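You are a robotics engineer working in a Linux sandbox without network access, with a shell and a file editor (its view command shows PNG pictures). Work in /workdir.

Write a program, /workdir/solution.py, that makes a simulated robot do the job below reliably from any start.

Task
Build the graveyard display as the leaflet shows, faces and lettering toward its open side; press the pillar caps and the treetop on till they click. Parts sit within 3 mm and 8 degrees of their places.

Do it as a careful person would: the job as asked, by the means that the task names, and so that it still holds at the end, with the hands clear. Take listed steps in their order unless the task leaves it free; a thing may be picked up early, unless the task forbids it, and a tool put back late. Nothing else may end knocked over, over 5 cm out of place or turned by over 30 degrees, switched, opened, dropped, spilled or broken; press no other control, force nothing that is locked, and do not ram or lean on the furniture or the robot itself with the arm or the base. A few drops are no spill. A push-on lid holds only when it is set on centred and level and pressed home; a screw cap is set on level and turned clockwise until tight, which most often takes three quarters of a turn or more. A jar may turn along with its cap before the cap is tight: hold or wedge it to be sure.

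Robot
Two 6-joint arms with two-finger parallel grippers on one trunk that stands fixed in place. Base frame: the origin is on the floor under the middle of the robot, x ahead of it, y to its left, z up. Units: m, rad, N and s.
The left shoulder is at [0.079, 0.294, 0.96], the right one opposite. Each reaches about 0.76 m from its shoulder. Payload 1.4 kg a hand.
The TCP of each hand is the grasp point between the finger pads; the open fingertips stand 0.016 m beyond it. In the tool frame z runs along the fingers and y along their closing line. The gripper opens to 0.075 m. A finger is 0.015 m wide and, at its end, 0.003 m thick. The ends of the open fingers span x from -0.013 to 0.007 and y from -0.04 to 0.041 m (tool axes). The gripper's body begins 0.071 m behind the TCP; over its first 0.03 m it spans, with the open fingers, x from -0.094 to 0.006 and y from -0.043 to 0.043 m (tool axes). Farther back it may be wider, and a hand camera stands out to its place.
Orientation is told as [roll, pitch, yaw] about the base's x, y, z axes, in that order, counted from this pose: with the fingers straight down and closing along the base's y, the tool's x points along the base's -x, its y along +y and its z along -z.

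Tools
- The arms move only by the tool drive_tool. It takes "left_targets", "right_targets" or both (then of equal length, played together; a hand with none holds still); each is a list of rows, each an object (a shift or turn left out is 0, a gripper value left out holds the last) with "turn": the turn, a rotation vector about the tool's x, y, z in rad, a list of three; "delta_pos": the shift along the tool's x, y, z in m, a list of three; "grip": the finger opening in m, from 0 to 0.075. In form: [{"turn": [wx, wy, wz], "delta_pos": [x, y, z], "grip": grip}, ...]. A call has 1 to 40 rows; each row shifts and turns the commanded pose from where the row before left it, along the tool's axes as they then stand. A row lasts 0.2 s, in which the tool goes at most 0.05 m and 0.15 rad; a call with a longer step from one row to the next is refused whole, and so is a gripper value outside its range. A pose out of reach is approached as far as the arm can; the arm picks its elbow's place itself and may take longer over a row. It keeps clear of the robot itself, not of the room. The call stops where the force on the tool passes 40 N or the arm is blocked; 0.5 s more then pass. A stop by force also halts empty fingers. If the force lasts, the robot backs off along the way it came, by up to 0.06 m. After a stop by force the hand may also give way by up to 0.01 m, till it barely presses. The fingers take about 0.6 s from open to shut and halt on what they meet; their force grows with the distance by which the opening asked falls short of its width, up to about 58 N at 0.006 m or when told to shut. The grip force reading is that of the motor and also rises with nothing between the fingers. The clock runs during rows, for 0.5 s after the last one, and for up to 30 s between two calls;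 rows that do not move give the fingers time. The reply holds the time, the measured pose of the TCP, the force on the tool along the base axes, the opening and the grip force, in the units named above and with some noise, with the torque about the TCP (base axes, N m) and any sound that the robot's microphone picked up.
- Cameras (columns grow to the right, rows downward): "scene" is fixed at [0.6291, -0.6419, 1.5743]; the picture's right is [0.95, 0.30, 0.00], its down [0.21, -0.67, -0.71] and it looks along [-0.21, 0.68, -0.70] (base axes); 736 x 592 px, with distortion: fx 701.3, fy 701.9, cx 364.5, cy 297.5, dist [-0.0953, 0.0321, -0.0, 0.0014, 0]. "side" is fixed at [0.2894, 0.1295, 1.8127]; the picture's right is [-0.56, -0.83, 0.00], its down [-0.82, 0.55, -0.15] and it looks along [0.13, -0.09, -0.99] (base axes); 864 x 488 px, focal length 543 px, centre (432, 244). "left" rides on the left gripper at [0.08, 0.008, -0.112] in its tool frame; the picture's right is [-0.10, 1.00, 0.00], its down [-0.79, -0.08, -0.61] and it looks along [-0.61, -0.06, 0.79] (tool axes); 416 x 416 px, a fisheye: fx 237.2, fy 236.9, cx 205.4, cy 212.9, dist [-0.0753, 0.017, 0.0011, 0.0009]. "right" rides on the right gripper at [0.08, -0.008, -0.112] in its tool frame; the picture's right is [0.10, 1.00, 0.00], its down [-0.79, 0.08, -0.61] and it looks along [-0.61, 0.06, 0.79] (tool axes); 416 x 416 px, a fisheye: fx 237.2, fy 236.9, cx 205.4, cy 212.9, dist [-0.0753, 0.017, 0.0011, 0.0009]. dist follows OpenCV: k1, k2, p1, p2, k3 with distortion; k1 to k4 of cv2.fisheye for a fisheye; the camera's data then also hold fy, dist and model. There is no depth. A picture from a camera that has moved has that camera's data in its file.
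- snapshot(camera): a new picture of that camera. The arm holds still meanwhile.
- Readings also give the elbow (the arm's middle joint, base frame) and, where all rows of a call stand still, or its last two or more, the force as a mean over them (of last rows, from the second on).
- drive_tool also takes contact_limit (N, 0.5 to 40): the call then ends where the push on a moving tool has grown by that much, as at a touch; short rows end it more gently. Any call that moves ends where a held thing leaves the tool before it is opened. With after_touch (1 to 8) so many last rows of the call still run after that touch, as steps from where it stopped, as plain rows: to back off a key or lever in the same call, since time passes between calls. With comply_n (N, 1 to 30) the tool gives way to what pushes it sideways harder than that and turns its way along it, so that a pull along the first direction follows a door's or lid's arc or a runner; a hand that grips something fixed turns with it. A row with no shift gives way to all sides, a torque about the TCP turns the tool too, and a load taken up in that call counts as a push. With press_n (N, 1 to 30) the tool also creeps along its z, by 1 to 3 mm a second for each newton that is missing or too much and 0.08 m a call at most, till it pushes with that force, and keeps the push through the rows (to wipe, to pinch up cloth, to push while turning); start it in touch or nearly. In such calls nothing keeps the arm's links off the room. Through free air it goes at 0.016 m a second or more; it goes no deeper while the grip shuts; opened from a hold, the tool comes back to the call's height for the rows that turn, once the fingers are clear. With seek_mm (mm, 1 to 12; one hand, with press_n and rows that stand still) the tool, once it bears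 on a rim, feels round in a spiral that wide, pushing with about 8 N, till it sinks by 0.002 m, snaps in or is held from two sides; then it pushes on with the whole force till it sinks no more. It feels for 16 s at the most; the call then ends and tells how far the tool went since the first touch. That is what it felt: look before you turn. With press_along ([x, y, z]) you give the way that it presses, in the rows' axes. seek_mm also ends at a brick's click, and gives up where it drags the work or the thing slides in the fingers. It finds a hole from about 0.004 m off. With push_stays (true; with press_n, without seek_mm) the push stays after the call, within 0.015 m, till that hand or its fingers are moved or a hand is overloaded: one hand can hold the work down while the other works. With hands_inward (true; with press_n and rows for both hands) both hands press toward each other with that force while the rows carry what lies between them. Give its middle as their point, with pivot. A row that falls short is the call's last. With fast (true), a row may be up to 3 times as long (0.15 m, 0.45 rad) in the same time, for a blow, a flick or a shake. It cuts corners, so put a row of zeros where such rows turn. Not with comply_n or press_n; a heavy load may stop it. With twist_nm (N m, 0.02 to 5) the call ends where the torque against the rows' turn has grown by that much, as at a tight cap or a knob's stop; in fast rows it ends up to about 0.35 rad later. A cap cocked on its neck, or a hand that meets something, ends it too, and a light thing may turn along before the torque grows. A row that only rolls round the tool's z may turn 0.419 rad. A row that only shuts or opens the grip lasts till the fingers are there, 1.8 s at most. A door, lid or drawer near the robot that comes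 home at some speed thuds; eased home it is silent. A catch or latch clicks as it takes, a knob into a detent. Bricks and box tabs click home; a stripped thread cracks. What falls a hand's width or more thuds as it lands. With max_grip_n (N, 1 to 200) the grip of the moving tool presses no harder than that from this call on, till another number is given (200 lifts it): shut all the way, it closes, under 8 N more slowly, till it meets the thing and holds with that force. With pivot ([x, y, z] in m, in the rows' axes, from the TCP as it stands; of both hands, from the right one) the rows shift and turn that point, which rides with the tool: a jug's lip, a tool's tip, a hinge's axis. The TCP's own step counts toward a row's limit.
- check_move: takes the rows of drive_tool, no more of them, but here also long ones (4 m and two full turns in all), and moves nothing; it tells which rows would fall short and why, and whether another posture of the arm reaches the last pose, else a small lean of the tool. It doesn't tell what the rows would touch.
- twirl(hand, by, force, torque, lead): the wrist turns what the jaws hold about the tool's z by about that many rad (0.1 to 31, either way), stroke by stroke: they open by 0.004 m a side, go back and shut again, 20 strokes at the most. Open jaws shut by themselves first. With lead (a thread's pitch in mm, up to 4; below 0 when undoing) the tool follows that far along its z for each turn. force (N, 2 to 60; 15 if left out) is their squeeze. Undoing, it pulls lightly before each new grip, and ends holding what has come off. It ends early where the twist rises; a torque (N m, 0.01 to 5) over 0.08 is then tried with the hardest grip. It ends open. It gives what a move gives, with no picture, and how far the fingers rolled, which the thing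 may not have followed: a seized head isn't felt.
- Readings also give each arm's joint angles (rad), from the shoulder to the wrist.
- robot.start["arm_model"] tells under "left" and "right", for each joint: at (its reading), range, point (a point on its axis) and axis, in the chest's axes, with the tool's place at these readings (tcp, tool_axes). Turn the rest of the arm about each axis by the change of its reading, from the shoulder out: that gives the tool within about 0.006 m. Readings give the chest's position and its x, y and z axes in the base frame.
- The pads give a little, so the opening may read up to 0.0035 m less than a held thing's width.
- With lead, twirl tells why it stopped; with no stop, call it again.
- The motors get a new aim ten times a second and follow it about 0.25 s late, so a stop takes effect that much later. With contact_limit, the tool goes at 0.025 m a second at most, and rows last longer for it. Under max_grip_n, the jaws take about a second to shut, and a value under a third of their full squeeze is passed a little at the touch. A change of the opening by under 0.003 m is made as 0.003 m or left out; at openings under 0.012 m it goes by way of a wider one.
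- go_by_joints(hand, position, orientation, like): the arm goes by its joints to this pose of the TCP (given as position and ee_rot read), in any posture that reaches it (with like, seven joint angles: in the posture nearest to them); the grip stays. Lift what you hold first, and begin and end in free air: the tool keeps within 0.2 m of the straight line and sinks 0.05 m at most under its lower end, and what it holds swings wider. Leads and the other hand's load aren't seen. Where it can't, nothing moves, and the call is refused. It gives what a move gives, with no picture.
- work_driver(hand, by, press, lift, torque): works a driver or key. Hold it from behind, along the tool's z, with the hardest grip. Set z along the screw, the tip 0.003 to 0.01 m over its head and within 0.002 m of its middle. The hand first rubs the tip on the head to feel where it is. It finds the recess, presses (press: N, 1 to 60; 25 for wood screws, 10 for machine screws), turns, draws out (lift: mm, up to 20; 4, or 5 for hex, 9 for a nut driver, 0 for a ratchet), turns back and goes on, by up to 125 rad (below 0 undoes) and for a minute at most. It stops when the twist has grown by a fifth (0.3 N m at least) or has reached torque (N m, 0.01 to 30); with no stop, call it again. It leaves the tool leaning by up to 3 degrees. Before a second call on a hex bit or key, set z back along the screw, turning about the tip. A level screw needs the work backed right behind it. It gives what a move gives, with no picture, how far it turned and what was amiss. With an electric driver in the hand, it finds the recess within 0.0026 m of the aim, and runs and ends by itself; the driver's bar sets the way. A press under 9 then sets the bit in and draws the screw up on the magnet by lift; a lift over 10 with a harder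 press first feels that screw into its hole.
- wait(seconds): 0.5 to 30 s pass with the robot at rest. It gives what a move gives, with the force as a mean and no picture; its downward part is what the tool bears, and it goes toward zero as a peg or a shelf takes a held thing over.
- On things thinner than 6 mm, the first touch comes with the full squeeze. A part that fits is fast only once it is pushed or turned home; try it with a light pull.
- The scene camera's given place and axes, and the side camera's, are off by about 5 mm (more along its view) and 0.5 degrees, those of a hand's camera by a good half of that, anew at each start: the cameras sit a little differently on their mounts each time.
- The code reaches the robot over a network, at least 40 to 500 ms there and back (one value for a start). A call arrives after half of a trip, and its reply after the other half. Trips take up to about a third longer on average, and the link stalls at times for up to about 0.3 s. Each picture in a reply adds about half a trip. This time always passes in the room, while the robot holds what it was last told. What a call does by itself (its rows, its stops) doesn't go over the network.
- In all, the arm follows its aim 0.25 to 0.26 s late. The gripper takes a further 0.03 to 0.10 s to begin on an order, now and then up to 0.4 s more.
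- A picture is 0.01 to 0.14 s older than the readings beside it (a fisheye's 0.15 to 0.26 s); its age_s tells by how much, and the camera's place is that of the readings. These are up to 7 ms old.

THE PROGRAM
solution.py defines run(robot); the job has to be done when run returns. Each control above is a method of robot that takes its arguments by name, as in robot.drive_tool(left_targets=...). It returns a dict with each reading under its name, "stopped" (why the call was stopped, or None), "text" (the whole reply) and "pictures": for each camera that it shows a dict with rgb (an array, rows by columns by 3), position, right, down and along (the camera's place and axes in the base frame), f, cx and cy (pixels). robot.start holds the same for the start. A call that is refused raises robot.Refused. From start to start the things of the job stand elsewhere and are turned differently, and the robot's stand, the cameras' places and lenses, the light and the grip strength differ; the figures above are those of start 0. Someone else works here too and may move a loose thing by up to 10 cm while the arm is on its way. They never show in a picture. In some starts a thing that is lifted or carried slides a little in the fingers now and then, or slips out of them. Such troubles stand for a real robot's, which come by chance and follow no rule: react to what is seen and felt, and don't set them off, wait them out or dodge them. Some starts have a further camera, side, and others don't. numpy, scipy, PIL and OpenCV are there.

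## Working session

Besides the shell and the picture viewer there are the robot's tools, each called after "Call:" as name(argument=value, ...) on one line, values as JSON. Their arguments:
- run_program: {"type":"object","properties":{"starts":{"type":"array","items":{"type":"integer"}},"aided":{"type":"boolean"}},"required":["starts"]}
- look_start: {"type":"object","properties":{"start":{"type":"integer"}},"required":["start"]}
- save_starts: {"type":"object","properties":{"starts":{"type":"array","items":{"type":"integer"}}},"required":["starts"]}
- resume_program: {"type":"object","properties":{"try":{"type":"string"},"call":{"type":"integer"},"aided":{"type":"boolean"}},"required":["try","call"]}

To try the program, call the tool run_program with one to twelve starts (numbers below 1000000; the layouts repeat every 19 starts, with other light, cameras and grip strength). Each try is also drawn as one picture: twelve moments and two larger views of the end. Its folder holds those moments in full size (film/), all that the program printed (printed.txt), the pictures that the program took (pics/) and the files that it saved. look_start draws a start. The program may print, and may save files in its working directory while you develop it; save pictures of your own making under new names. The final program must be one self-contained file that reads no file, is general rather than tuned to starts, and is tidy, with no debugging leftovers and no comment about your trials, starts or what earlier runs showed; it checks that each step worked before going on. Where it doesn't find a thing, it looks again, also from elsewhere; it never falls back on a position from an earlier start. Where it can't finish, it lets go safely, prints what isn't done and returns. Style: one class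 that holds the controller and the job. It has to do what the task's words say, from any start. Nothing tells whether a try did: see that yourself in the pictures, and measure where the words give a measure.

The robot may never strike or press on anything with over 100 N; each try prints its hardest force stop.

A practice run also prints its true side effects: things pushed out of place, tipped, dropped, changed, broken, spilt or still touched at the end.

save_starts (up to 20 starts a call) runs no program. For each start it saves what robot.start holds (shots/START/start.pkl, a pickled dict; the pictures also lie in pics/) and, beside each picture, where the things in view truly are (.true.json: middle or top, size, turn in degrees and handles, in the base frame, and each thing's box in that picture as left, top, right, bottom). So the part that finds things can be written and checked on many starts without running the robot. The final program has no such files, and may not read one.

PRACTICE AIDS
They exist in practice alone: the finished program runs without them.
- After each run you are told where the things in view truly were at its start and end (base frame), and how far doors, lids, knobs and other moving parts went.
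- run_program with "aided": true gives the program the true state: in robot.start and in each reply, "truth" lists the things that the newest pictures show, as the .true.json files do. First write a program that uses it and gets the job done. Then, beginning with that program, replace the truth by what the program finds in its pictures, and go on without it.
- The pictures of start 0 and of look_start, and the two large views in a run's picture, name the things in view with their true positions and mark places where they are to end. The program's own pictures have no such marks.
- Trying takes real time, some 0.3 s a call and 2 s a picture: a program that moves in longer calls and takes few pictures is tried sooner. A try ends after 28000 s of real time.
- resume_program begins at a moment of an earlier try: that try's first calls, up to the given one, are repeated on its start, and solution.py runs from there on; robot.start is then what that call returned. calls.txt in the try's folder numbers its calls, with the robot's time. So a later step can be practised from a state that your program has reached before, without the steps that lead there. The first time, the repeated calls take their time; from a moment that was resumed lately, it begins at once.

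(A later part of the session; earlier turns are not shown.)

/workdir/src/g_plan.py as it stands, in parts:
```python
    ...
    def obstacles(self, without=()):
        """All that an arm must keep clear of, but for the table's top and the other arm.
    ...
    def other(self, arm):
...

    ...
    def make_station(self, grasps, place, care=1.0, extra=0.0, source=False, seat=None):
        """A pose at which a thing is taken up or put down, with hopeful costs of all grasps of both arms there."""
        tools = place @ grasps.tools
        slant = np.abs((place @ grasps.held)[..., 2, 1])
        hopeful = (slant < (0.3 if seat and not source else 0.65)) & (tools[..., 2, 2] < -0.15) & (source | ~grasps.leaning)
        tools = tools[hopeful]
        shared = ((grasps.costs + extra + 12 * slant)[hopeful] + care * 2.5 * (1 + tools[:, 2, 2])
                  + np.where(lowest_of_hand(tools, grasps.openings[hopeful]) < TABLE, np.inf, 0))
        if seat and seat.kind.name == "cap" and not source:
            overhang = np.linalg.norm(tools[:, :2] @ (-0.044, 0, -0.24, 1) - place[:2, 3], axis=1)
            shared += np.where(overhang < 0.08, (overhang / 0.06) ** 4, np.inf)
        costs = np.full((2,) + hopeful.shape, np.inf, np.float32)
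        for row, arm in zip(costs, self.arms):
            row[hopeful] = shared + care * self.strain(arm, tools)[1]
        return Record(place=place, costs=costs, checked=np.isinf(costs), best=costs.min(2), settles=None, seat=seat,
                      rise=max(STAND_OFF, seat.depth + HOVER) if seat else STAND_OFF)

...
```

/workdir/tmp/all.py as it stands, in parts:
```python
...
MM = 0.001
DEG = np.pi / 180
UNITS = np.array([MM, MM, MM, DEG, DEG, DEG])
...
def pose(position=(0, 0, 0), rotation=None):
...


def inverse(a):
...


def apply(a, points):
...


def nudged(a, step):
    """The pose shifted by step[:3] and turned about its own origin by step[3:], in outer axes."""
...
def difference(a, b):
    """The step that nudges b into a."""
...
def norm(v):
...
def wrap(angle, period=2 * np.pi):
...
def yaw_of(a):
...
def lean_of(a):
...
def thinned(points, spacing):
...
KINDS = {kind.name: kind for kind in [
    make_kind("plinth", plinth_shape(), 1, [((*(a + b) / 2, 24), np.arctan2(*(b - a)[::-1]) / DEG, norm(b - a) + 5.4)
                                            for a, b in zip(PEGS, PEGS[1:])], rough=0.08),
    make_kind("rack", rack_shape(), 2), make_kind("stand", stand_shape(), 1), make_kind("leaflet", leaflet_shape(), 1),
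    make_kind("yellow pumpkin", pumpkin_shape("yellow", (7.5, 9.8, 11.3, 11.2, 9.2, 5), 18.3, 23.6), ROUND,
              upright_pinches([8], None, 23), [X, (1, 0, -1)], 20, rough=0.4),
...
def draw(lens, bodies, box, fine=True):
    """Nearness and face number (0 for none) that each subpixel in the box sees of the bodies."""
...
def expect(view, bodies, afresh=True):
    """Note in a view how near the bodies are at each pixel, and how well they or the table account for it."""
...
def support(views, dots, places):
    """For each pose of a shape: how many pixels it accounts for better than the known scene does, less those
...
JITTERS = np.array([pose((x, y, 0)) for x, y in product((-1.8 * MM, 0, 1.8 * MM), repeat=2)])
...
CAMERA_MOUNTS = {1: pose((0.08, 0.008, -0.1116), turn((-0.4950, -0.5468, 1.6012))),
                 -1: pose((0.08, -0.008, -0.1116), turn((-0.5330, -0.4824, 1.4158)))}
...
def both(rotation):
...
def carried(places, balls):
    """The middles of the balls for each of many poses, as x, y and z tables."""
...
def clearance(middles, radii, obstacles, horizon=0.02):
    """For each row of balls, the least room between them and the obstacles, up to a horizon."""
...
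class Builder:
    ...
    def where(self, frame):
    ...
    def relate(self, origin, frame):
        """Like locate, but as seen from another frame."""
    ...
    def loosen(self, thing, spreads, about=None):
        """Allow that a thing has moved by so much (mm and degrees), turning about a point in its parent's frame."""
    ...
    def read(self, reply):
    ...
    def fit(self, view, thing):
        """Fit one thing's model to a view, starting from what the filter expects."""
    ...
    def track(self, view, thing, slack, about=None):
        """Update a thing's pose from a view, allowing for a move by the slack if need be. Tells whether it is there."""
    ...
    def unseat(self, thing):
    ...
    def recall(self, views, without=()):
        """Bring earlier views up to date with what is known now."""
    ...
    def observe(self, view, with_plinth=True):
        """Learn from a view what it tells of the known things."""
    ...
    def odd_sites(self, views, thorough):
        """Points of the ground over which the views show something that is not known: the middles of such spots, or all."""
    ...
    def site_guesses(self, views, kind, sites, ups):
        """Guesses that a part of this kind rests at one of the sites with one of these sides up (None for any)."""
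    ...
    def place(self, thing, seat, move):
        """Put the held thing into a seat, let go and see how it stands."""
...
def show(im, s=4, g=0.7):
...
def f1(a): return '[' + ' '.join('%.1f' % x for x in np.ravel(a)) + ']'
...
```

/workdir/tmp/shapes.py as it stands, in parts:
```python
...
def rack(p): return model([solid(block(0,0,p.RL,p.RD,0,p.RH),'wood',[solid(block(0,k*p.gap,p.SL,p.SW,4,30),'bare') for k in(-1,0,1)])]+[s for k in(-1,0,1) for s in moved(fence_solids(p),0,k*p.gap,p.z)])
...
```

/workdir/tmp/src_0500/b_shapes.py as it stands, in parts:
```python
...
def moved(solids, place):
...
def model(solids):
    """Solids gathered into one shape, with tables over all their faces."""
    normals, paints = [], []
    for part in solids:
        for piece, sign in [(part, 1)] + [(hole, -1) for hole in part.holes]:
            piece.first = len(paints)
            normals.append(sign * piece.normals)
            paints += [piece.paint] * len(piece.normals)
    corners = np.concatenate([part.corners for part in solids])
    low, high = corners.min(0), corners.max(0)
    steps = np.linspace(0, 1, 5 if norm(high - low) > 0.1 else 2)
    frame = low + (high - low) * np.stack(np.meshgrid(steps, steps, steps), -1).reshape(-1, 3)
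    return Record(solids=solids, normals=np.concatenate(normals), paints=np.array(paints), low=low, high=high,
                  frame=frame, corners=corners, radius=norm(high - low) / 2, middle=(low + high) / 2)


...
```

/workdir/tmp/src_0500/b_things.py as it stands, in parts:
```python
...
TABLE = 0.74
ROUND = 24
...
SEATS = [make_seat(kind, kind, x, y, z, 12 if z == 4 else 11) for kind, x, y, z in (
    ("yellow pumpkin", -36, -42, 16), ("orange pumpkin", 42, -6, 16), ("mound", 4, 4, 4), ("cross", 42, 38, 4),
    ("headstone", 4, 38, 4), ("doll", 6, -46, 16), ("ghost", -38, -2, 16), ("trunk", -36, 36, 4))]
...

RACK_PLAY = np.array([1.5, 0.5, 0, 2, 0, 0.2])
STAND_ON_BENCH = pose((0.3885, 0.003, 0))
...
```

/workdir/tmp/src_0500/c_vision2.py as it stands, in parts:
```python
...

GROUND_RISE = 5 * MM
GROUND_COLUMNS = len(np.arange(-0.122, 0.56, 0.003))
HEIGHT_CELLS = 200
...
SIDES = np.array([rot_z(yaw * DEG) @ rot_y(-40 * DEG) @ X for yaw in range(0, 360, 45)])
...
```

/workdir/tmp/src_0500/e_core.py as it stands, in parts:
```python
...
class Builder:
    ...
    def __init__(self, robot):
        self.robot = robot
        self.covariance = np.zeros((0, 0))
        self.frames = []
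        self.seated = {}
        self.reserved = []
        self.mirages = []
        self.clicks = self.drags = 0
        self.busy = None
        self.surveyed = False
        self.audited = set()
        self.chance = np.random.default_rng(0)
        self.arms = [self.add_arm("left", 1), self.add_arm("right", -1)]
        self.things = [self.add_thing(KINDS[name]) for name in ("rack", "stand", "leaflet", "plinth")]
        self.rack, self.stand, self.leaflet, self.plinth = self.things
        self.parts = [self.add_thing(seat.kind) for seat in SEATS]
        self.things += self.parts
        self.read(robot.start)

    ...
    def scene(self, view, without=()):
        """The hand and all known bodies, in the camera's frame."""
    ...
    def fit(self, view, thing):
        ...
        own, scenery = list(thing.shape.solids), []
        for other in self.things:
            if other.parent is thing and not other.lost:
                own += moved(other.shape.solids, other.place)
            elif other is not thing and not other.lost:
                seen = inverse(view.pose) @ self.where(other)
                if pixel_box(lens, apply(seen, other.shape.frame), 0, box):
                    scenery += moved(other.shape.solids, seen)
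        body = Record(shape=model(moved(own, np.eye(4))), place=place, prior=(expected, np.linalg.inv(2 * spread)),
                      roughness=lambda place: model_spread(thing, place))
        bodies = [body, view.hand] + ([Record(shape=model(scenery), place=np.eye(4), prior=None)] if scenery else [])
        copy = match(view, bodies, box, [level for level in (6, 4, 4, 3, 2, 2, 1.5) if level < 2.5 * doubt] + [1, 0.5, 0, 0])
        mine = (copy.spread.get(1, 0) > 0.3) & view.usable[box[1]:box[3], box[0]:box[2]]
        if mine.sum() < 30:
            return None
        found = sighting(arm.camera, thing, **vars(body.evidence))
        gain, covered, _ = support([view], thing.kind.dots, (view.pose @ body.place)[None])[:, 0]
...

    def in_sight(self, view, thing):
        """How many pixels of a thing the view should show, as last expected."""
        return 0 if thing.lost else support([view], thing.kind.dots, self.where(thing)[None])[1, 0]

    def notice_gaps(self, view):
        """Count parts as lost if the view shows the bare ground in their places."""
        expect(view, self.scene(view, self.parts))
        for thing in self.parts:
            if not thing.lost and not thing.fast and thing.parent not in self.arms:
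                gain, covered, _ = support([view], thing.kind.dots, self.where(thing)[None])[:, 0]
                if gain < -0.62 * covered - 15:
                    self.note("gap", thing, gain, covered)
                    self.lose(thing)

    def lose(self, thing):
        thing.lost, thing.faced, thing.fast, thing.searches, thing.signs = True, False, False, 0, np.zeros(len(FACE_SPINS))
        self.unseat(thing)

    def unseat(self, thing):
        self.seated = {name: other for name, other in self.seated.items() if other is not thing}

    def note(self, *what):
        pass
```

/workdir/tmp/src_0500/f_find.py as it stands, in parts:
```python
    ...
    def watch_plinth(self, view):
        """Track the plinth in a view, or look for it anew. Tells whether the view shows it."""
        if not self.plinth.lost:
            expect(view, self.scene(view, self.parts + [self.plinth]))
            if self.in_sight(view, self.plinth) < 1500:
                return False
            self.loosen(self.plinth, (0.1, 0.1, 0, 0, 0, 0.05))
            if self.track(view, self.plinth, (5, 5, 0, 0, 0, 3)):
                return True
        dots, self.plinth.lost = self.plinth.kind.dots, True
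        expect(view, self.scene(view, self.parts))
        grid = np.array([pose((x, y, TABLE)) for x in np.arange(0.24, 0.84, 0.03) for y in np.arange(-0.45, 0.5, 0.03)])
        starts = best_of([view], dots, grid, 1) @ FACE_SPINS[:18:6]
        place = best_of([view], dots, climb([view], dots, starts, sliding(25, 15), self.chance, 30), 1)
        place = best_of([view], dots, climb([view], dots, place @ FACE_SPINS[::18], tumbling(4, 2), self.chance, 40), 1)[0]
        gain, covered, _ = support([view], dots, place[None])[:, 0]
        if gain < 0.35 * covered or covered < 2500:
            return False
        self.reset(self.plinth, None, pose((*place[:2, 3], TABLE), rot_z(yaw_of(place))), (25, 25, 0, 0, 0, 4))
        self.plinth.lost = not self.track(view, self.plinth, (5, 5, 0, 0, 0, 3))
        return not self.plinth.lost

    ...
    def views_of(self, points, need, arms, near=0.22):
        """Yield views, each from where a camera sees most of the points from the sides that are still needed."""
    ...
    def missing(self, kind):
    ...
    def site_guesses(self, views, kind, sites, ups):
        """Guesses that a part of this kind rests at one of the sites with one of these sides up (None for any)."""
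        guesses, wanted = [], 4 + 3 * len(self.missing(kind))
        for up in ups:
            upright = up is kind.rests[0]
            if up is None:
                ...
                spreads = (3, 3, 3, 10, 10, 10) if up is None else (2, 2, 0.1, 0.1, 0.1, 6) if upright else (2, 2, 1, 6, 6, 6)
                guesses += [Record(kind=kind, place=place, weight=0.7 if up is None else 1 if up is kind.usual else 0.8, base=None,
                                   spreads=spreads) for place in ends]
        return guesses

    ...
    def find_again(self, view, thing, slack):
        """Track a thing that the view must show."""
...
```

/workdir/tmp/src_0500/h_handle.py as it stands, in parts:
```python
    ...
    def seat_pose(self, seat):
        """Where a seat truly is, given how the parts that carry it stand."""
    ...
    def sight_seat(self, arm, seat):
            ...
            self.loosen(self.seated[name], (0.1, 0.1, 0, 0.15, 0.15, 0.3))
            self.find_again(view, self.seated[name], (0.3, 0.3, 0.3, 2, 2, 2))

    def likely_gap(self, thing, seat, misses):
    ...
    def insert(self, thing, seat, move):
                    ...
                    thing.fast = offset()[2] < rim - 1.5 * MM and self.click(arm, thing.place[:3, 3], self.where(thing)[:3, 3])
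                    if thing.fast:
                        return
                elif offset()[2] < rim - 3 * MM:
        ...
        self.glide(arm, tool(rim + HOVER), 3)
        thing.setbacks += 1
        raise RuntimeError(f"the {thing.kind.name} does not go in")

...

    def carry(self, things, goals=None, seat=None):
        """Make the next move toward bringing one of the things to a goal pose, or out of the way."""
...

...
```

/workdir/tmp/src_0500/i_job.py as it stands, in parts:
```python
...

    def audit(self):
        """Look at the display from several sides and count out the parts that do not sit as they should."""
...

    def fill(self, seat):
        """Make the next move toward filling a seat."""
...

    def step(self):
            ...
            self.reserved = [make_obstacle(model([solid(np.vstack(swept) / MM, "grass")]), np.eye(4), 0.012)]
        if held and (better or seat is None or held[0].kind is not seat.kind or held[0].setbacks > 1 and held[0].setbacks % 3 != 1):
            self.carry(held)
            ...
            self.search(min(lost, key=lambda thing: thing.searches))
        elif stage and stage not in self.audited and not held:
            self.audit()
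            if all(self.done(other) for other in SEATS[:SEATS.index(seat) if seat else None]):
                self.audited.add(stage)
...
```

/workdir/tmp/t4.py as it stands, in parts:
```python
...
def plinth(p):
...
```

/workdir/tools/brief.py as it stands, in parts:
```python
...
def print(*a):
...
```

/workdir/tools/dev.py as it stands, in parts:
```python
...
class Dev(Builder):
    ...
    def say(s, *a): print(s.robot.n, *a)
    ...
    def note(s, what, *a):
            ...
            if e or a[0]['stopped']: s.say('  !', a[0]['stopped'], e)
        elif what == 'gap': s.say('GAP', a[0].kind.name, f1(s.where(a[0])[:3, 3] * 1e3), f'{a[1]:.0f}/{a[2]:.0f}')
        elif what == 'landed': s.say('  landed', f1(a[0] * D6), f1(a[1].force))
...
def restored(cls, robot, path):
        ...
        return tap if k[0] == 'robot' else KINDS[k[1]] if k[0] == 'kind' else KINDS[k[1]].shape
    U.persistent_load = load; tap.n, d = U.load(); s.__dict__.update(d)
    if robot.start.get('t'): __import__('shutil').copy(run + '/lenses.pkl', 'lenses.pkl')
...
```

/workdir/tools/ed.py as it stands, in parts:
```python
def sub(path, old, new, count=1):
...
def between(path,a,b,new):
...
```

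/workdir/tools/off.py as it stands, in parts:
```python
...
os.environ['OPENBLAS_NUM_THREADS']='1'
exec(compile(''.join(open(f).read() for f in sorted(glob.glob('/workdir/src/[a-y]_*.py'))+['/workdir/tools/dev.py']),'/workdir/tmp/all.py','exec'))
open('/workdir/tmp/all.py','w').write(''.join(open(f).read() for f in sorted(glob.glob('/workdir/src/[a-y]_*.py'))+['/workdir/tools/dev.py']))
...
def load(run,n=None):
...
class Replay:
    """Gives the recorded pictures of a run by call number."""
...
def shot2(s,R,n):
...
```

View /workdir/tmp/a.png

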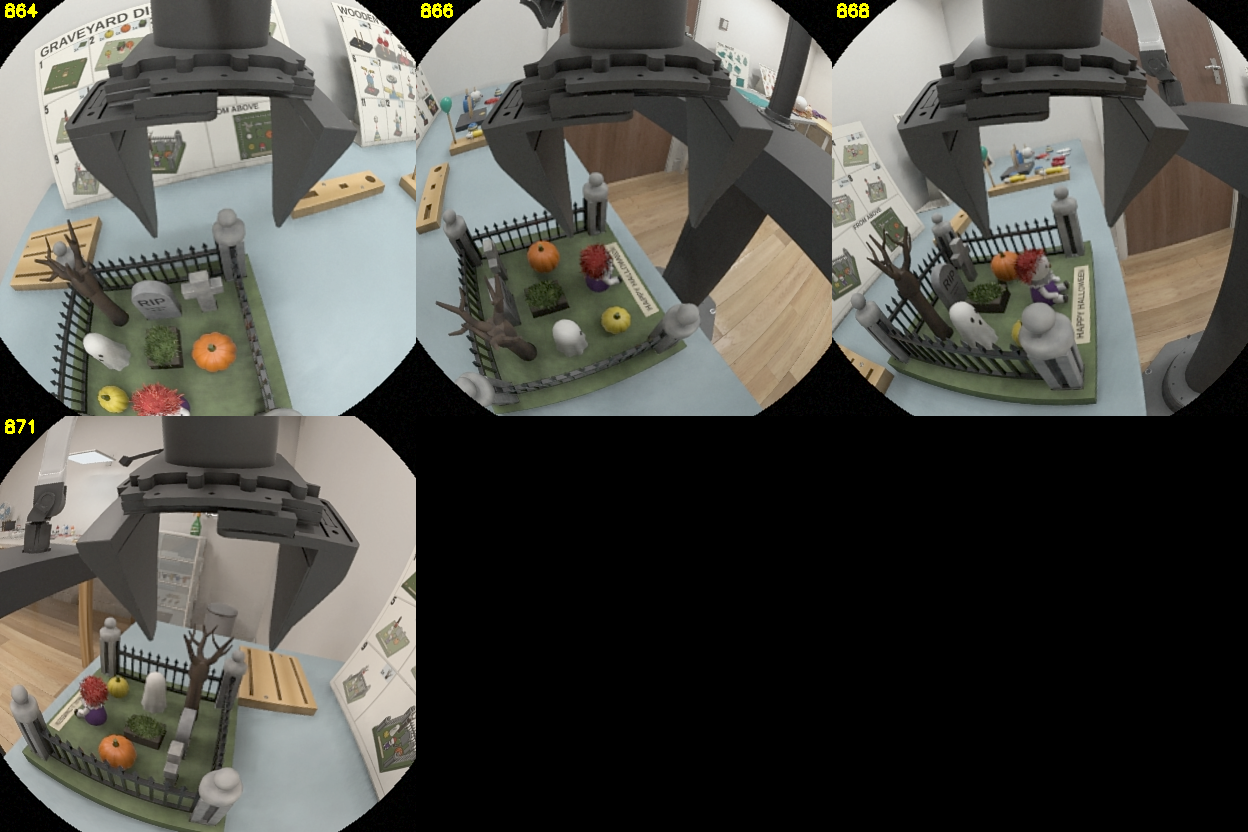

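```bash
cd /workdir && python tools/pic.py 041_start3 623 625 627 629 632 651 full
```

```text
169 169
```

View /workdir/tmp/a.png

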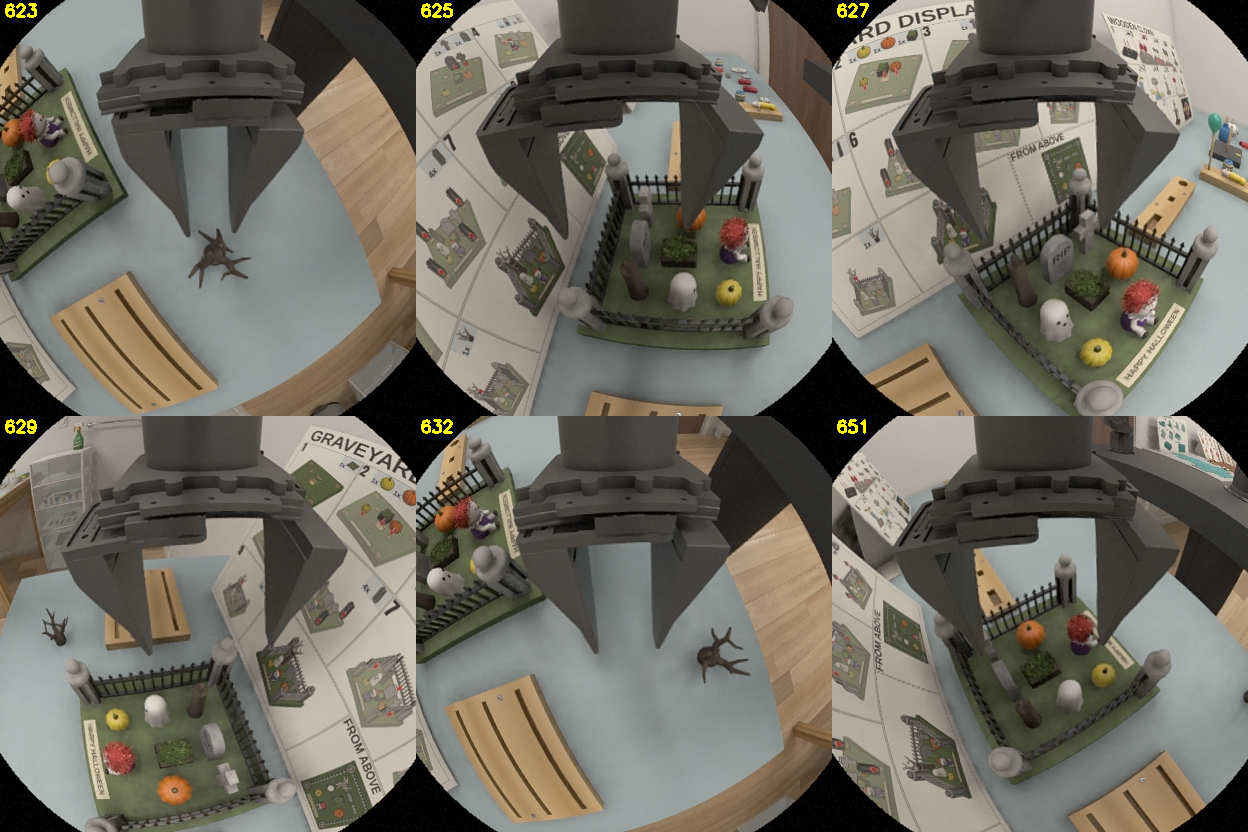

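```bash
cd /workdir && python tools/pic.py 041_start3 637 639 641 643 645 647 649 651 full
```

```text
169 169
```

View /workdir/tmp/a.png

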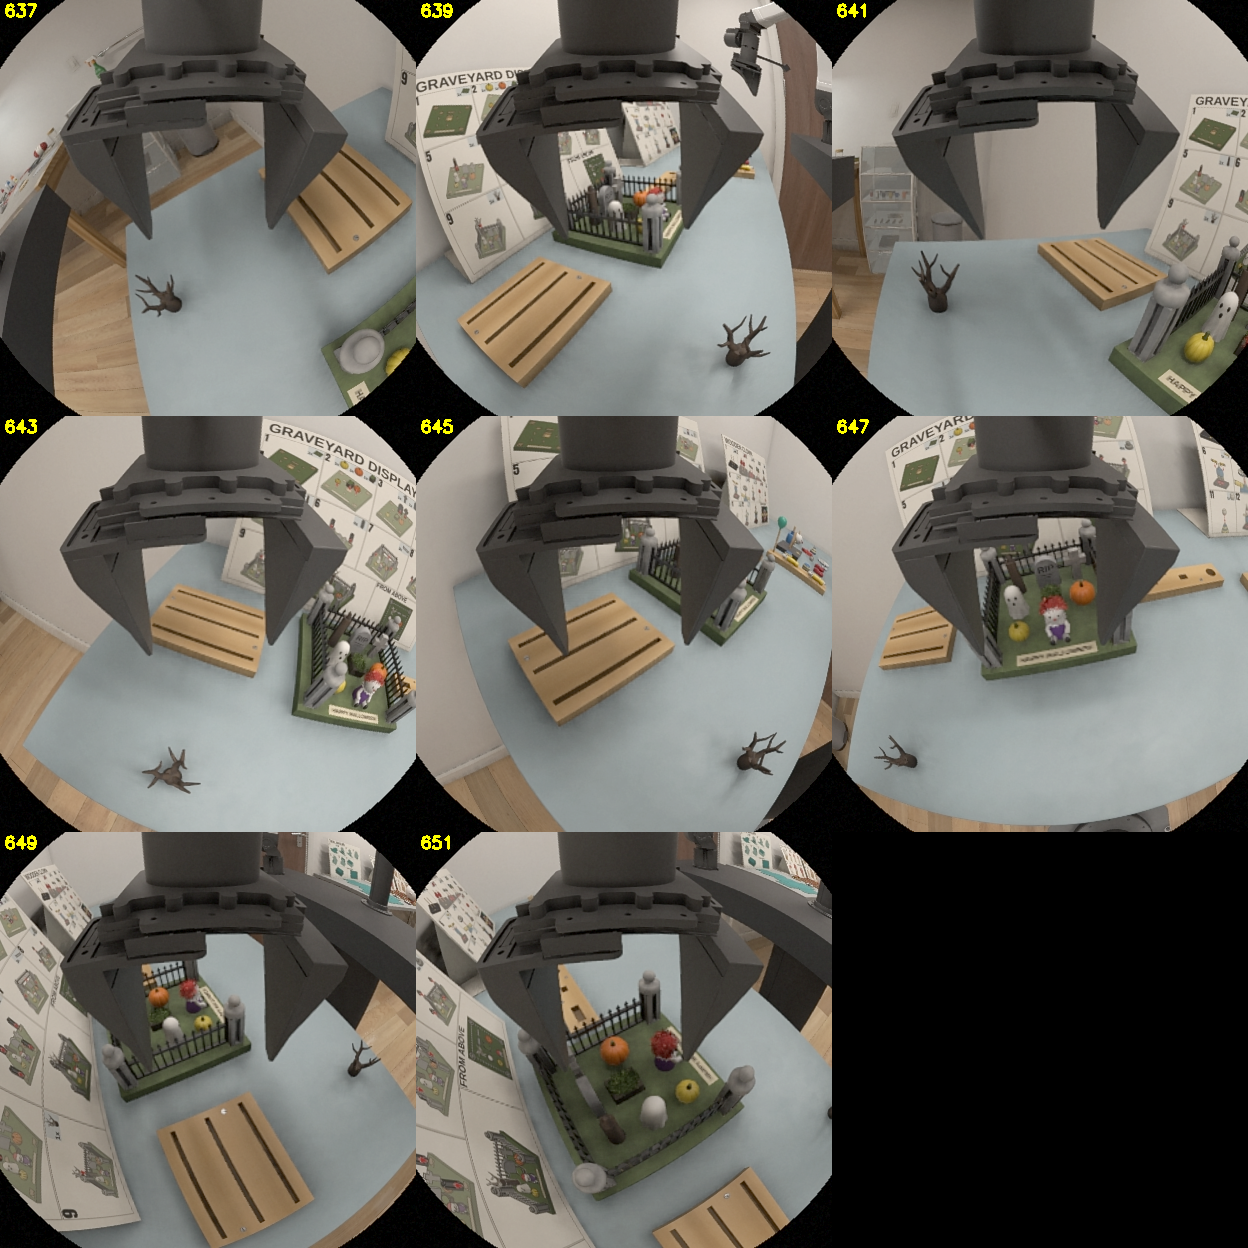

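```bash
cd /workdir && ls runs/041_start3/state_06* | tr '\n' ' '; cat > tmp/t101.py <<'E'
exec(open('/workdir/tools/off.py').read())
import time
s=load('041_start3',632); s.pics=False; R=Replay('041_start3')
print([t.kind.name for t in s.things if t.lost], [(k.name,p) for k,p in s.mirages])
views=[s.observe(shot2(s,R,n)) for n in (637,639,641)]
s.recall(views); sites=s.odd_sites(views,True); print(len(sites)); print((thinned(sites,0.02)*1e3).round())
kind=KINDS['treetop']; t0=time.time()
G=s.site_guesses(views,kind,sites,kind.rests); print(time.time()-t0)
for g in G:
    tables=[support([v],kind.dots,JITTERS@g.place) for v in views]; tot=sum(t[:,t[0].argmax()] for t in tables)
    print(f1(g.place[:3,3]*1e3),f1(g.place[2,:3]),round(yaw_of(g.place)/DEG),f1(tot),g.weight)
E
python tmp/t101.py
```

```text
runs/041_start3/state_0606.pkl runs/041_start3/state_0616.pkl runs/041_start3/state_0623.pkl runs/041_start3/state_0629.pkl runs/041_start3/state_0632.pkl runs/041_start3/state_0641.pkl runs/041_start3/state_0651.pkl /workdir/runs/041_start3/state_0632.pkl
['treetop'] [('trunk', array([0.52, 0.09, 0.78])), ('treetop', array([0.36, 0.21, 0.76]))]
637   plinth q0.12 s2.5 b0.45 
637   rack q0.18 s3.4 b0.68 
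639   plinth q0.42 s1.7 b0.43 
639   rack q0.14 s0.9 b0.79 
641   plinth q0.23 s3.3 b0.50 
641   rack q0.16 s3.1 b0.61 
250
[[445. 205. 755.]
 [444. 229. 755.]
 [444. 241. 755.]
 [444. 265. 755.]
 [444. 271. 755.]
 [444. 295. 755.]
 [457. 206. 755.]
 [451. 212. 755.]
 [468. 248. 755.]
 [450. 266. 755.]
 [450. 272. 755.]
 [462. 308. 755.]
 [468. 314. 755.]
 [487. 206. 755.]
 [486. 230. 755.]
 [480. 248. 755.]
 [480. 266. 755.]
 [486. 284. 755.]
 [474. 308. 755.]
 [480. 314. 755.]
 [493. 206. 755.]
 [492. 230. 755.]
 [492. 242. 755.]
 [492. 266. 755.]
 [492. 284. 755.]
 [492. 302. 755.]
 [492. 314. 755.]
 [511. 206. 755.]
 [511. 212. 755.]]
0.5261762142181396
[476.2 243.9 762.9] [-0.1 -1.0 0.1] -22 [32.2 1898.6 563.5] 1
```

```bash
cd /workdir && cat >> tmp/t101.py <<'E'
ims=[]
for v in views:
    e=(v.explained.reshape(416,416)*255).astype('uint8'); ims.append(np.vstack([show(v.image,1),cv2.cvtColor(e[::-1,::-1].copy(),8)]))
    near,faces=draw(v.lens,[Record(shape=s.rack.shape,place=inverse(v.pose)@s.where(s.rack))],(0,0,416,416),False)
    m=(faces[0].ravel()>0)&(np.abs(near[0].ravel()-v.nearness)<1e-3); print(np.median(v.traits[m].astype(float),0), v.table)
cv2.imwrite('tmp/a.png',np.hstack(ims))
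E
python tmp/t101.py | tail -3
```

```text
[-0.16  0.35 -0.44  0.    0.  ] [ 4.89 -0.07 -0.01]
[-0.    0.35 -0.43  0.    0.  ] [ 4.89 -0.07 -0.01]
[-0.02  0.34 -0.42  0.    0.02] [ 4.89 -0.07 -0.01]
```

View /workdir/tmp/a.png

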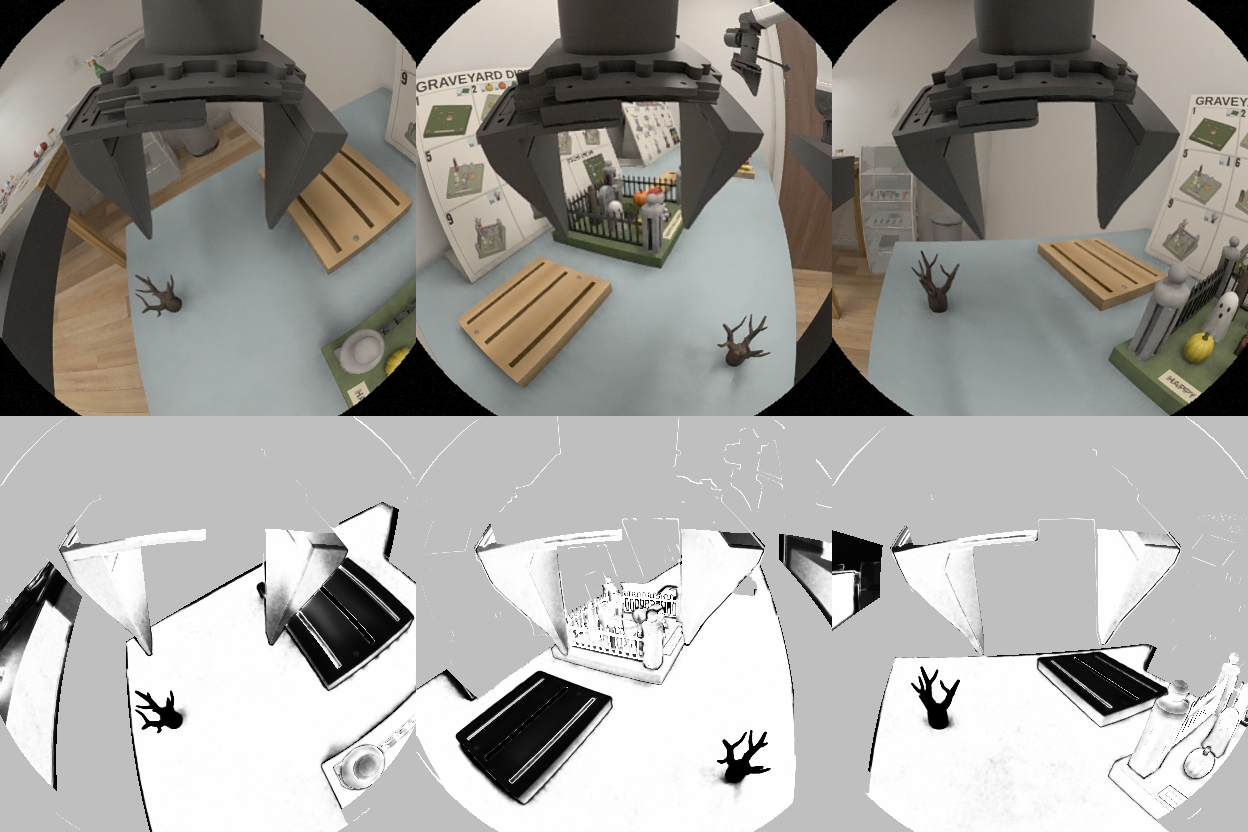

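```bash
cd /workdir && cp -r src tmp/src_0530 && cat tools/ed.py && cat tmp/t88.py && cat tmp/r.py && PYTHONPATH=tools python - <<'E'
from ed import *
sub('src/b_shapes.py','''    normals, paints = [], []
    for part in solids:
        for piece''','''    solids, normals, paints = moved(solids, np.eye(4)), [], []
    for part in solids:
        for piece''')
sub('src/e_core.py','model(moved(own, np.eye(4)))','model(own)')
sub('src/e_core.py','''        self.surveyed = False
''','''        self.surveyed = self.doubtful = False
''')
between('src/e_core.py','    def in_sight','    def lose','''    def in_sight(self, view, thing):
        """How many pixels of a thing the view should show, as last expected."""
        return 0 if thing.lost else support([view], thing.kind.dots, self.where(thing)[None])[1, 0]

    def in_plain_sight(self, view, thing):
        """Whether the view should show a fair part of a thing, not hidden by other parts."""
        expect(view, self.scene(view, [thing]))
        shown = self.in_sight(view, thing)
        expect(view, self.scene(view, self.parts))
        return shown > max(150, 0.6 * self.in_sight(view, thing))

    def notice_gaps(self, view):
        """Count loose parts as lost, and the display as in doubt, if the view shows the bare ground in their places."""
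        expect(view, self.scene(view, self.parts))
        for thing in self.parts:
            if not thing.lost and not thing.fast and thing.parent not in self.arms:
                gain, covered, _ = support([view], thing.kind.dots, self.where(thing)[None])[:, 0]
                if gain < -0.62 * covered - 15 and self.in_plain_sight(view, thing):
                    self.note("gap", thing, gain, covered)
                    if thing in self.seated.values():
                        self.doubtful = True
                    else:
                        self.lose(thing)

''')
E
sed -n '/def in_sight/,/def unseat/p' src/e_core.py | tail -8
```

```text
def sub(path, old, new, count=1):
    path='/workdir/src/'+path if '/' not in path else path
    s=open(path).read(); assert s.count(old)>=1,(path,old); open(path,'w').write(s.replace(old,new,count))
def between(path,a,b,new):
    path='/workdir/src/'+path if '/' not in path else path
    s=open(path).read(); i=s.index(a); j=s.index(b,i+1) if b else len(s); open(path,'w').write(s[:i]+new+s[j:])
import sys; A=sys.argv[1:]; sys.argv=['x']
exec(open('/workdir/tmp/t86.py').read())
ALL={**{k:f'037_start{k}' for k in (0,1,2,5,9,13)},**{k:f'038_start{k}' for k in (3,4,6,8,10,11)},**{k:f'039_start{k}' for k in (12,14,15,16,17,18)},7:'033_start7'}
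os.makedirs('/workdir/runs/fixed',exist_ok=True)
for st in map(int,A):
    run=ALL[st]; ns=[int(f[-8:-4]) for f in sorted(glob.glob(f'/workdir/runs/{run}/state_*'))]; n=ns[-1] if st in (4,8,15) else [x for x in ns if x>25][0]
    s,views=views_for(run,n); views=views[-16:]
    for t in s.parts:
        t.setbacks=0
        if t.parent is None: s.lose(t)
    t0=time.process_time(); first=s.discover(views,False)
    for t,sh in first:
        if t.parent is None and sh<.6: s.lose(t)
    t1=time.process_time(); second=s.discover(views,True) if any(t.lost for t in s.parts) else []
    P=np.array(true_of(st,'plinth')[0]['centre']); out=[]
    for t in s.parts:
        if t.lost: out.append('LOST '+t.kind.name); continue
        c=apply(s.where(t),t.shape.middle)-s.where(s.plinth)[:3,3]+P; C=true_of(st,t.kind.name.split()[0])
        if C:
            e=min(norm((c-x['centre'])[:2]) for x in C)
            if e>.012 or s.where(t)[2,2]<.9: out.append(f'{t.kind.name} err {e*1e3:.0f} up{s.where(t)[2,2]:.1f}')
        else:
            near=min((norm((c-x['centre'])[:2]),x['name']) for x in true_of(st,''))
            if near[0]<.02 or (s.where(t)[2,2]<.9)!=(t.kind.name=='treetop'): out.append(f'{t.kind.name} on {near[1]} up{s.where(t)[2,2]:.1f}')
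    print(st,'cpu %.0f %.0f'%(t1-t0,time.process_time()-t1),out,'2nd',[(t.kind.name[:4],round(float(x),2)) for t,x in second],flush=True)
    d=f'/workdir/runs/fixed{st}'; os.makedirs(d,exist_ok=True); os.chdir(d); s.robot.n=36; s.__dict__.pop('note',None); s.keep(''); __import__('shutil').copy(f'/workdir/runs/{run}/lenses.pkl','.')
def run(robot):
    import traceback
    s=restored(Dev,robot,STATE); s.pics=PICS
    try: s.build()
    except Exception: print(traceback.format_exc(-3))
    s.say('END t',s.robot.t,'cpu %.0f'%time.process_time(),'mem',resource.getrusage(0).ru_maxrss//1000)
    print('\n'*3000)
                    else:
                        self.lose(thing)

    def lose(self, thing):
        thing.lost, thing.faced, thing.fast, thing.searches, thing.signs = True, False, False, 0, np.zeros(len(FACE_SPINS))
        self.unseat(thing)

    def unseat(self, thing):
```

```bash
cd /workdir && PYTHONPATH=tools python - <<'E'
from ed import *
between('i_job.py','    def audit(self):','    def fill(self','''    def second_opinion(self, view, thing):
        """The step from where a part on the plinth is taken to be to where one view shows it, or None if it is not there.

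        What the view cannot tell is not a number."""
        known = self.covariance.copy()
        self.loosen(thing, SEAT_DOUBT)
        found, self.covariance = self.fit(view, thing), known
        if not found or found.misfit > 0.9 or found.backing < -0.1:
            return None
        camera = self.relate(self.plinth, view.arm.camera)[0]
        scaled = both(camera[:3, :3]) * (SEAT_DOUBT * UNITS)[:, None]
        left = np.diag(np.linalg.inv(np.eye(6) + scaled @ found.information @ scaled.T))
        self.note("opinion", thing, found, np.where(left < 0.5, difference(camera @ found.place, thing.place) / UNITS, np.nan))
        return np.where(left < 0.5, difference(camera @ found.place, thing.place), np.nan)

    def audit(self):
        """Look at the display from several sides and count out the parts that most views show to be amiss."""
        seats = [seat for seat in SEATS if seat.name in self.seated]
        middles = np.array([apply(self.where(self.seated[seat.name]), seat.kind.shape.middle) for seat in seats])
        opinions = {seat.name: [] for seat in seats}
        for view in islice(self.views_of(middles + Z * 0.012, np.ones((len(seats), len(SIDES))), self.arms, 0.18), 4):
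            for seat in seats:
                if not self.plinth.lost and self.in_plain_sight(view, self.seated[seat.name]):
                    opinions[seat.name].append(self.second_opinion(view, self.seated[seat.name]))
        self.doubtful = self.plinth.lost
        for seat in seats[::-1]:
            thing, steps = self.seated[seat.name], [step for step in opinions[seat.name] if step is not None]
            thing.place = nudged(thing.place, np.nanmedian(steps + [np.zeros(6)], 0))
            self.note("placed", thing, seat, self.sits(thing, seat), len(steps), len(opinions[seat.name]))
            if thing.fast or any(seat.name in other.on for other in seats if other.name in self.seated):
                continue
            if len(opinions[seat.name]) > 2 * len(steps):
                self.lose(thing)
            elif not self.sits(thing, seat):
                self.loosen(thing, SEAT_DOUBT)
                self.unseat(thing)

''')
sub('i_job.py','''        elif stage and stage not in self.audited and not held:
            self.audit()
''','''        elif stage and stage not in self.audited and not held:
            self.audit()
''')
sub('i_job.py','''        if held and (better or''','''        if self.doubtful and self.seated:
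            self.audit()
        elif held and (better or''')
sub('b_things.py','RACK_PLAY =','SEAT_DOUBT = np.array([1, 1, 1.5, 2.5, 2.5, 4])\nRACK_PLAY =')
sub('h_handle.py','''            self.find_again(view, self.seated[name], (0.3, 0.3, 0.3, 2, 2, 2))
''','''            if not self.track(view, self.seated[name], (0.3, 0.3, 0.3, 1, 1, 2)):
                self.doubtful |= self.in_plain_sight(view, self.seated[name])
''')
sub('h_handle.py','''        thing.setbacks += 1
        raise RuntimeError(f"the {thing.kind.name} does not go in")''','''        thing.setbacks, self.doubtful = thing.setbacks + 1, self.doubtful or bool(seat.on)
        raise RuntimeError(f"the {thing.kind.name} does not go in")''')
between('h_handle.py','''        if thing.fast:
            self.track(view, thing, (1, 1, 1, 2, 2, 2))''','    def carry(','''        expected, known = thing.place, self.covariance.copy()
        if not (self.track(view, thing, (3, 3, 5, 6, 6, 6)) and self.sits(thing, seat)):
            thing.place, self.covariance, self.doubtful = expected, known, True
        self.note("placed", thing, seat, not self.doubtful)
        if seat.base == "plinth":
            self.seated[seat.name] = thing

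    def sits(self, thing, seat):
        """Whether a part is in its seat; one that is yet to be pressed on may still stand higher."""
        place, goal = self.where(thing), self.seat_pose(seat)
        step = (place[:3, 3] - goal[:3, 3]) / MM
        spin = wrap(yaw_of(place) - yaw_of(goal), 2 * np.pi / thing.kind.turns)
        if seat.clicks:
            return thing.fast or norm(step[:2]) < 3 and step[2] < 7
        return (thing.faced and norm(step[:2]) < 2.8 and -4 < step[2] < 2.5 and lean_of(place) < 7 * DEG
                and (thing.kind.turns == ROUND or abs(spin) < (5 if thing.kind.name in ("doll", "ghost") else 10) * DEG))

''')
sub('f_find.py','''            if self.in_sight(view, self.plinth) < 1500:
                return False''','''            if self.in_sight(view, self.plinth) < 1500 or view.pose[2, 3] < TABLE + LOW_VIEW:
                return False''')
sub('c_vision2.py','GROUND_RISE = 5 * MM','GROUND_RISE = 5 * MM\nLOW_VIEW = 45 * MM')
sub('g_plan.py','''        if seat and seat.kind.name == "cap" and not source:
''','''        if seat and not source:
            shared += 5 * (tools[:, 2] @ CAMERA_MOUNTS[1][:, 3] + seat.depth + 0.007 < TABLE + LOW_VIEW)
        if seat and seat.kind.name == "cap" and not source:
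''')
sub('f_find.py','''                guesses += [Record(kind=kind, place=place, weight=0.7 if up is None else 1 if up is kind.usual else 0.8, base=None,
                                   spreads=spreads) for place in ends]''','''                ends = ends[clearance(carried(ends, kind.shape.middle[None]), np.zeros(1), holders) > -2 * MM]
                guesses += [Record(kind=kind, place=place, weight=0.7 if up is None else 1 if up is kind.usual else 0.8, base=None,
                                   spreads=spreads) for place in ends]''')
sub('f_find.py','''        guesses, wanted = [], 4 + 3 * len(self.missing(kind))
''','''        guesses, wanted = [], 4 + 3 * len(self.missing(kind))
        holders = self.obstacles([thing for thing in self.parts if thing not in self.seated.values()])
''')
sub('/workdir/tools/dev.py',"        elif what == 'gap':","        elif what == 'opinion': s.say('  opinion', a[0].kind.name, f'q{a[1].misfit:.2f} s{a[1].surprise:.1f} b{a[1].backing:.2f}', f1(a[2]))\n        elif what == 'gap':")
sub('/workdir/tools/dev.py',"s.__dict__.update(d)","s.doubtful = False; s.__dict__.update(d)")
E
python tmp/t101.py | tail -22; cat tmp/t86.py
```

```text
[295.4 219.4 748.3] [-0.1 -1.0 0.1] 23 [569.3 3005.5 1772.2] 1
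[296.5 217.4 748.3] [-0.1 -1.0 0.1] 32 [498.8 3039.4 1735.0] 1
[305.3 218.7 748.3] [-0.1 -1.0 0.1] 57 [760.3 3183.1 1922.3] 1
[288.4 217.0 748.3] [-0.1 -1.0 0.1] -24 [435.1 3126.3 1749.0] 1
[288.2 216.7 748.3] [-0.1 -1.0 0.1] -24 [425.6 3129.3 1750.0] 1
[294.4 210.7 756.0] [0.9 0.4 0.1] -105 [708.2 3230.9 1949.0] 0.8
[295.5 241.1 756.0] [0.9 0.4 0.1] 58 [736.3 3240.0 1955.7] 0.8
[295.5 210.6 756.0] [0.9 0.4 0.1] -103 [694.1 3248.3 1944.2] 0.8
[301.2 207.3 756.0] [0.9 0.4 0.1] -95 [693.8 3346.7 1980.8] 0.8
[299.6 247.8 756.0] [0.9 0.4 0.1] 45 [424.9 3251.4 1812.4] 0.8
[303.9 219.9 756.0] [0.9 0.4 0.1] -68 [706.0 3479.1 2058.6] 0.8
[303.6 220.3 756.0] [0.9 0.4 0.1] -69 [757.7 3456.9 2070.7] 0.8
[290.4 243.3 758.3] [-0.8 0.6 0.1] -49 [768.2 3171.8 1939.1] 0.8
[304.4 218.8 758.3] [-0.8 0.6 0.1] 176 [782.2 3425.2 2078.0] 0.8
[300.2 209.6 758.3] [-0.8 0.6 0.1] 144 [601.8 3225.7 1885.6] 0.8
[289.1 203.9 758.3] [-0.8 0.6 0.1] 121 [457.4 3194.9 1782.4] 0.8
[294.8 242.6 758.3] [-0.8 0.6 0.1] -60 [617.5 3147.1 1863.1] 0.8
[304.8 244.5 758.3] [-0.8 0.6 0.1] -91 [393.6 3344.9 1829.9] 0.8
[301.5 211.8 758.3] [-0.8 0.6 0.1] 149 [516.5 3194.8 1825.2] 0.8
[-0.16  0.35 -0.44  0.    0.  ] [ 4.89 -0.07 -0.01]
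[-0.    0.35 -0.43  0.    0.  ] [ 4.89 -0.07 -0.01]
[-0.02  0.34 -0.42  0.    0.02] [ 4.89 -0.07 -0.01]
exec(open('/workdir/tools/off.py').read())
os.chdir('/workdir/tmp/out')
Dev.note=lambda s,*a:None
def views_for(run,n):
    s=load(run,n); R=Replay(run); views=[]
    for k in sorted(R.files):
        if k<=n: views.append(s.observe(shot2(s,R,k)))
    return s,views
if __name__=='__main__' and 't86' in sys.argv[0]:
  ims=[]
  for run,st,n in (('039_start18',18,36),('038_start10',10,38),('038_start3',3,36),('039_start17',17,36)):
    s,views=views_for(run,n); s.recall(views); d=true_of(st,'doll')[0]; P=true_of(st,'plinth')[0]
    c=np.array(d['centre'])-P['centre']+s.where(s.plinth)[:3,3]; c[2]=TABLE
    sites=s.odd_sites(views); print(run,'doll at',f1(c*1e3),'in leaflet',f1(apply(inverse(s.where(s.leaflet)),c)*1e3),'sites',len(sites),'nearest',f1(np.sort(np.linalg.norm(sites-c,axis=1))[:2]*1e3))
    kind=KINDS['doll']; T=climb(views,kind.dots,pose(c,rot_z(d['yaw']*DEG))[None],sliding(4,10),s.chance); print('  true support',f1(support(views,kind.dots,T)))
    pts=T[0,:3,3][None]+Z*GROUND_RISE; row=[]
    for v in views:
        px,di,cl=glimpse(v,apply(inverse(v.pose),pts).T)
        if cl[0]: row.append((round(float(di[0]),2),round(float(v.explained[px[0]]),2),round(float(v.bare[px[0]]),2)))
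    print('  ',row)
```

```bash
cd /workdir && python tmp/t101.py | grep -E "\[0.0 0.0 1.0\]|\[-0.0 0.0 1.0\]|0.0 1.0\]"; (python tmp/t88.py 0 1 2 3 4 5 6 7 8 9 > tmp/o1.txt 2>&1 & python tmp/t88.py 10 11 12 13 14 15 16 17 18 > tmp/o2.txt 2>&1; wait); grep -v state_ tmp/o1.txt tmp/o2.txt | cut -c1-220
```

```text
[292.8 227.7 740.0] [0.0 0.0 1.0] -30 [2666.9 3091.4 2856.0] 0.8
[294.9 229.1 740.0] [0.0 0.0 1.0] -149 [2560.1 3121.5 2811.7] 0.8
[294.4 230.4 740.0] [0.0 0.0 1.0] -147 [2539.9 3111.1 2783.1] 0.8
[292.6 228.5 740.0] [0.0 0.0 1.0] -25 [2428.9 3089.5 2730.5] 0.8
[292.6 228.2 740.0] [0.0 0.0 1.0] -29 [2724.7 3087.8 2880.5] 0.8
[293.4 228.8 740.0] [0.0 0.0 1.0] 106 [1750.1 3122.1 2408.9] 0.8
[294.1 229.1 740.0] [0.0 0.0 1.0] -142 [2271.5 3120.3 2664.1] 0.8
tmp/o1.txt:0 cpu 3 3 [] 2nd [('pill', 0.56), ('doll', 0.66)]
tmp/o1.txt:1 cpu 2 2 [] 2nd [('tree', 0.8)]
tmp/o1.txt:2 cpu 3 8 ['headstone err 2 up0.0', 'cap on fence panel up-0.4'] 2nd [('head', 0.58), ('doll', 0.75), ('pill', 0.56), ('cap', 0.52)]
tmp/o1.txt:3 cpu 3 3 [] 2nd [('doll', 0.5), ('pill', 0.5)]
tmp/o1.txt:4 cpu 3 6 [] 2nd [('tree', 0.79), ('pill', 0.56), ('pill', 0.59), ('doll', 0.6)]
tmp/o1.txt:5 cpu 3 4 [] 2nd [('head', 0.59)]
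tmp/o1.txt:6 cpu 3 3 [] 2nd [('tree', 0.83), ('pill', 0.56)]
tmp/o1.txt:7 cpu 3 3 [] 2nd [('head', 0.55)]
tmp/o1.txt:8 cpu 3 1 [] 2nd [('pill', 0.56)]
tmp/o1.txt:9 cpu 3 4 [] 2nd [('head', 0.55), ('pill', 0.55)]
tmp/o2.txt:10 cpu 2 5 [] 2nd [('head', 0.51), ('doll', 0.35)]
tmp/o2.txt:11 cpu 3 1 [] 2nd [('pill', 0.53)]
tmp/o2.txt:12 cpu 3 6 [] 2nd [('doll', 0.77), ('moun', 0.58), ('pill', 0.57), ('pill', 0.37)]
tmp/o2.txt:13 cpu 2 4 [] 2nd [('head', 0.6), ('pill', 0.56), ('pill', 0.5)]
tmp/o2.txt:14 cpu 3 1 [] 2nd [('pill', 0.53)]
tmp/o2.txt:15 cpu 3 0 [] 2nd []
tmp/o2.txt:16 cpu 3 1 [] 2nd [('pill', 0.51)]
tmp/o2.txt:17 cpu 3 4 [] 2nd [('doll', 0.42), ('cap', 0.73)]
tmp/o2.txt:18 cpu 3 5 [] 2nd [('doll', 0.74), ('pill', 0.49), ('cap', 0.81)]
```

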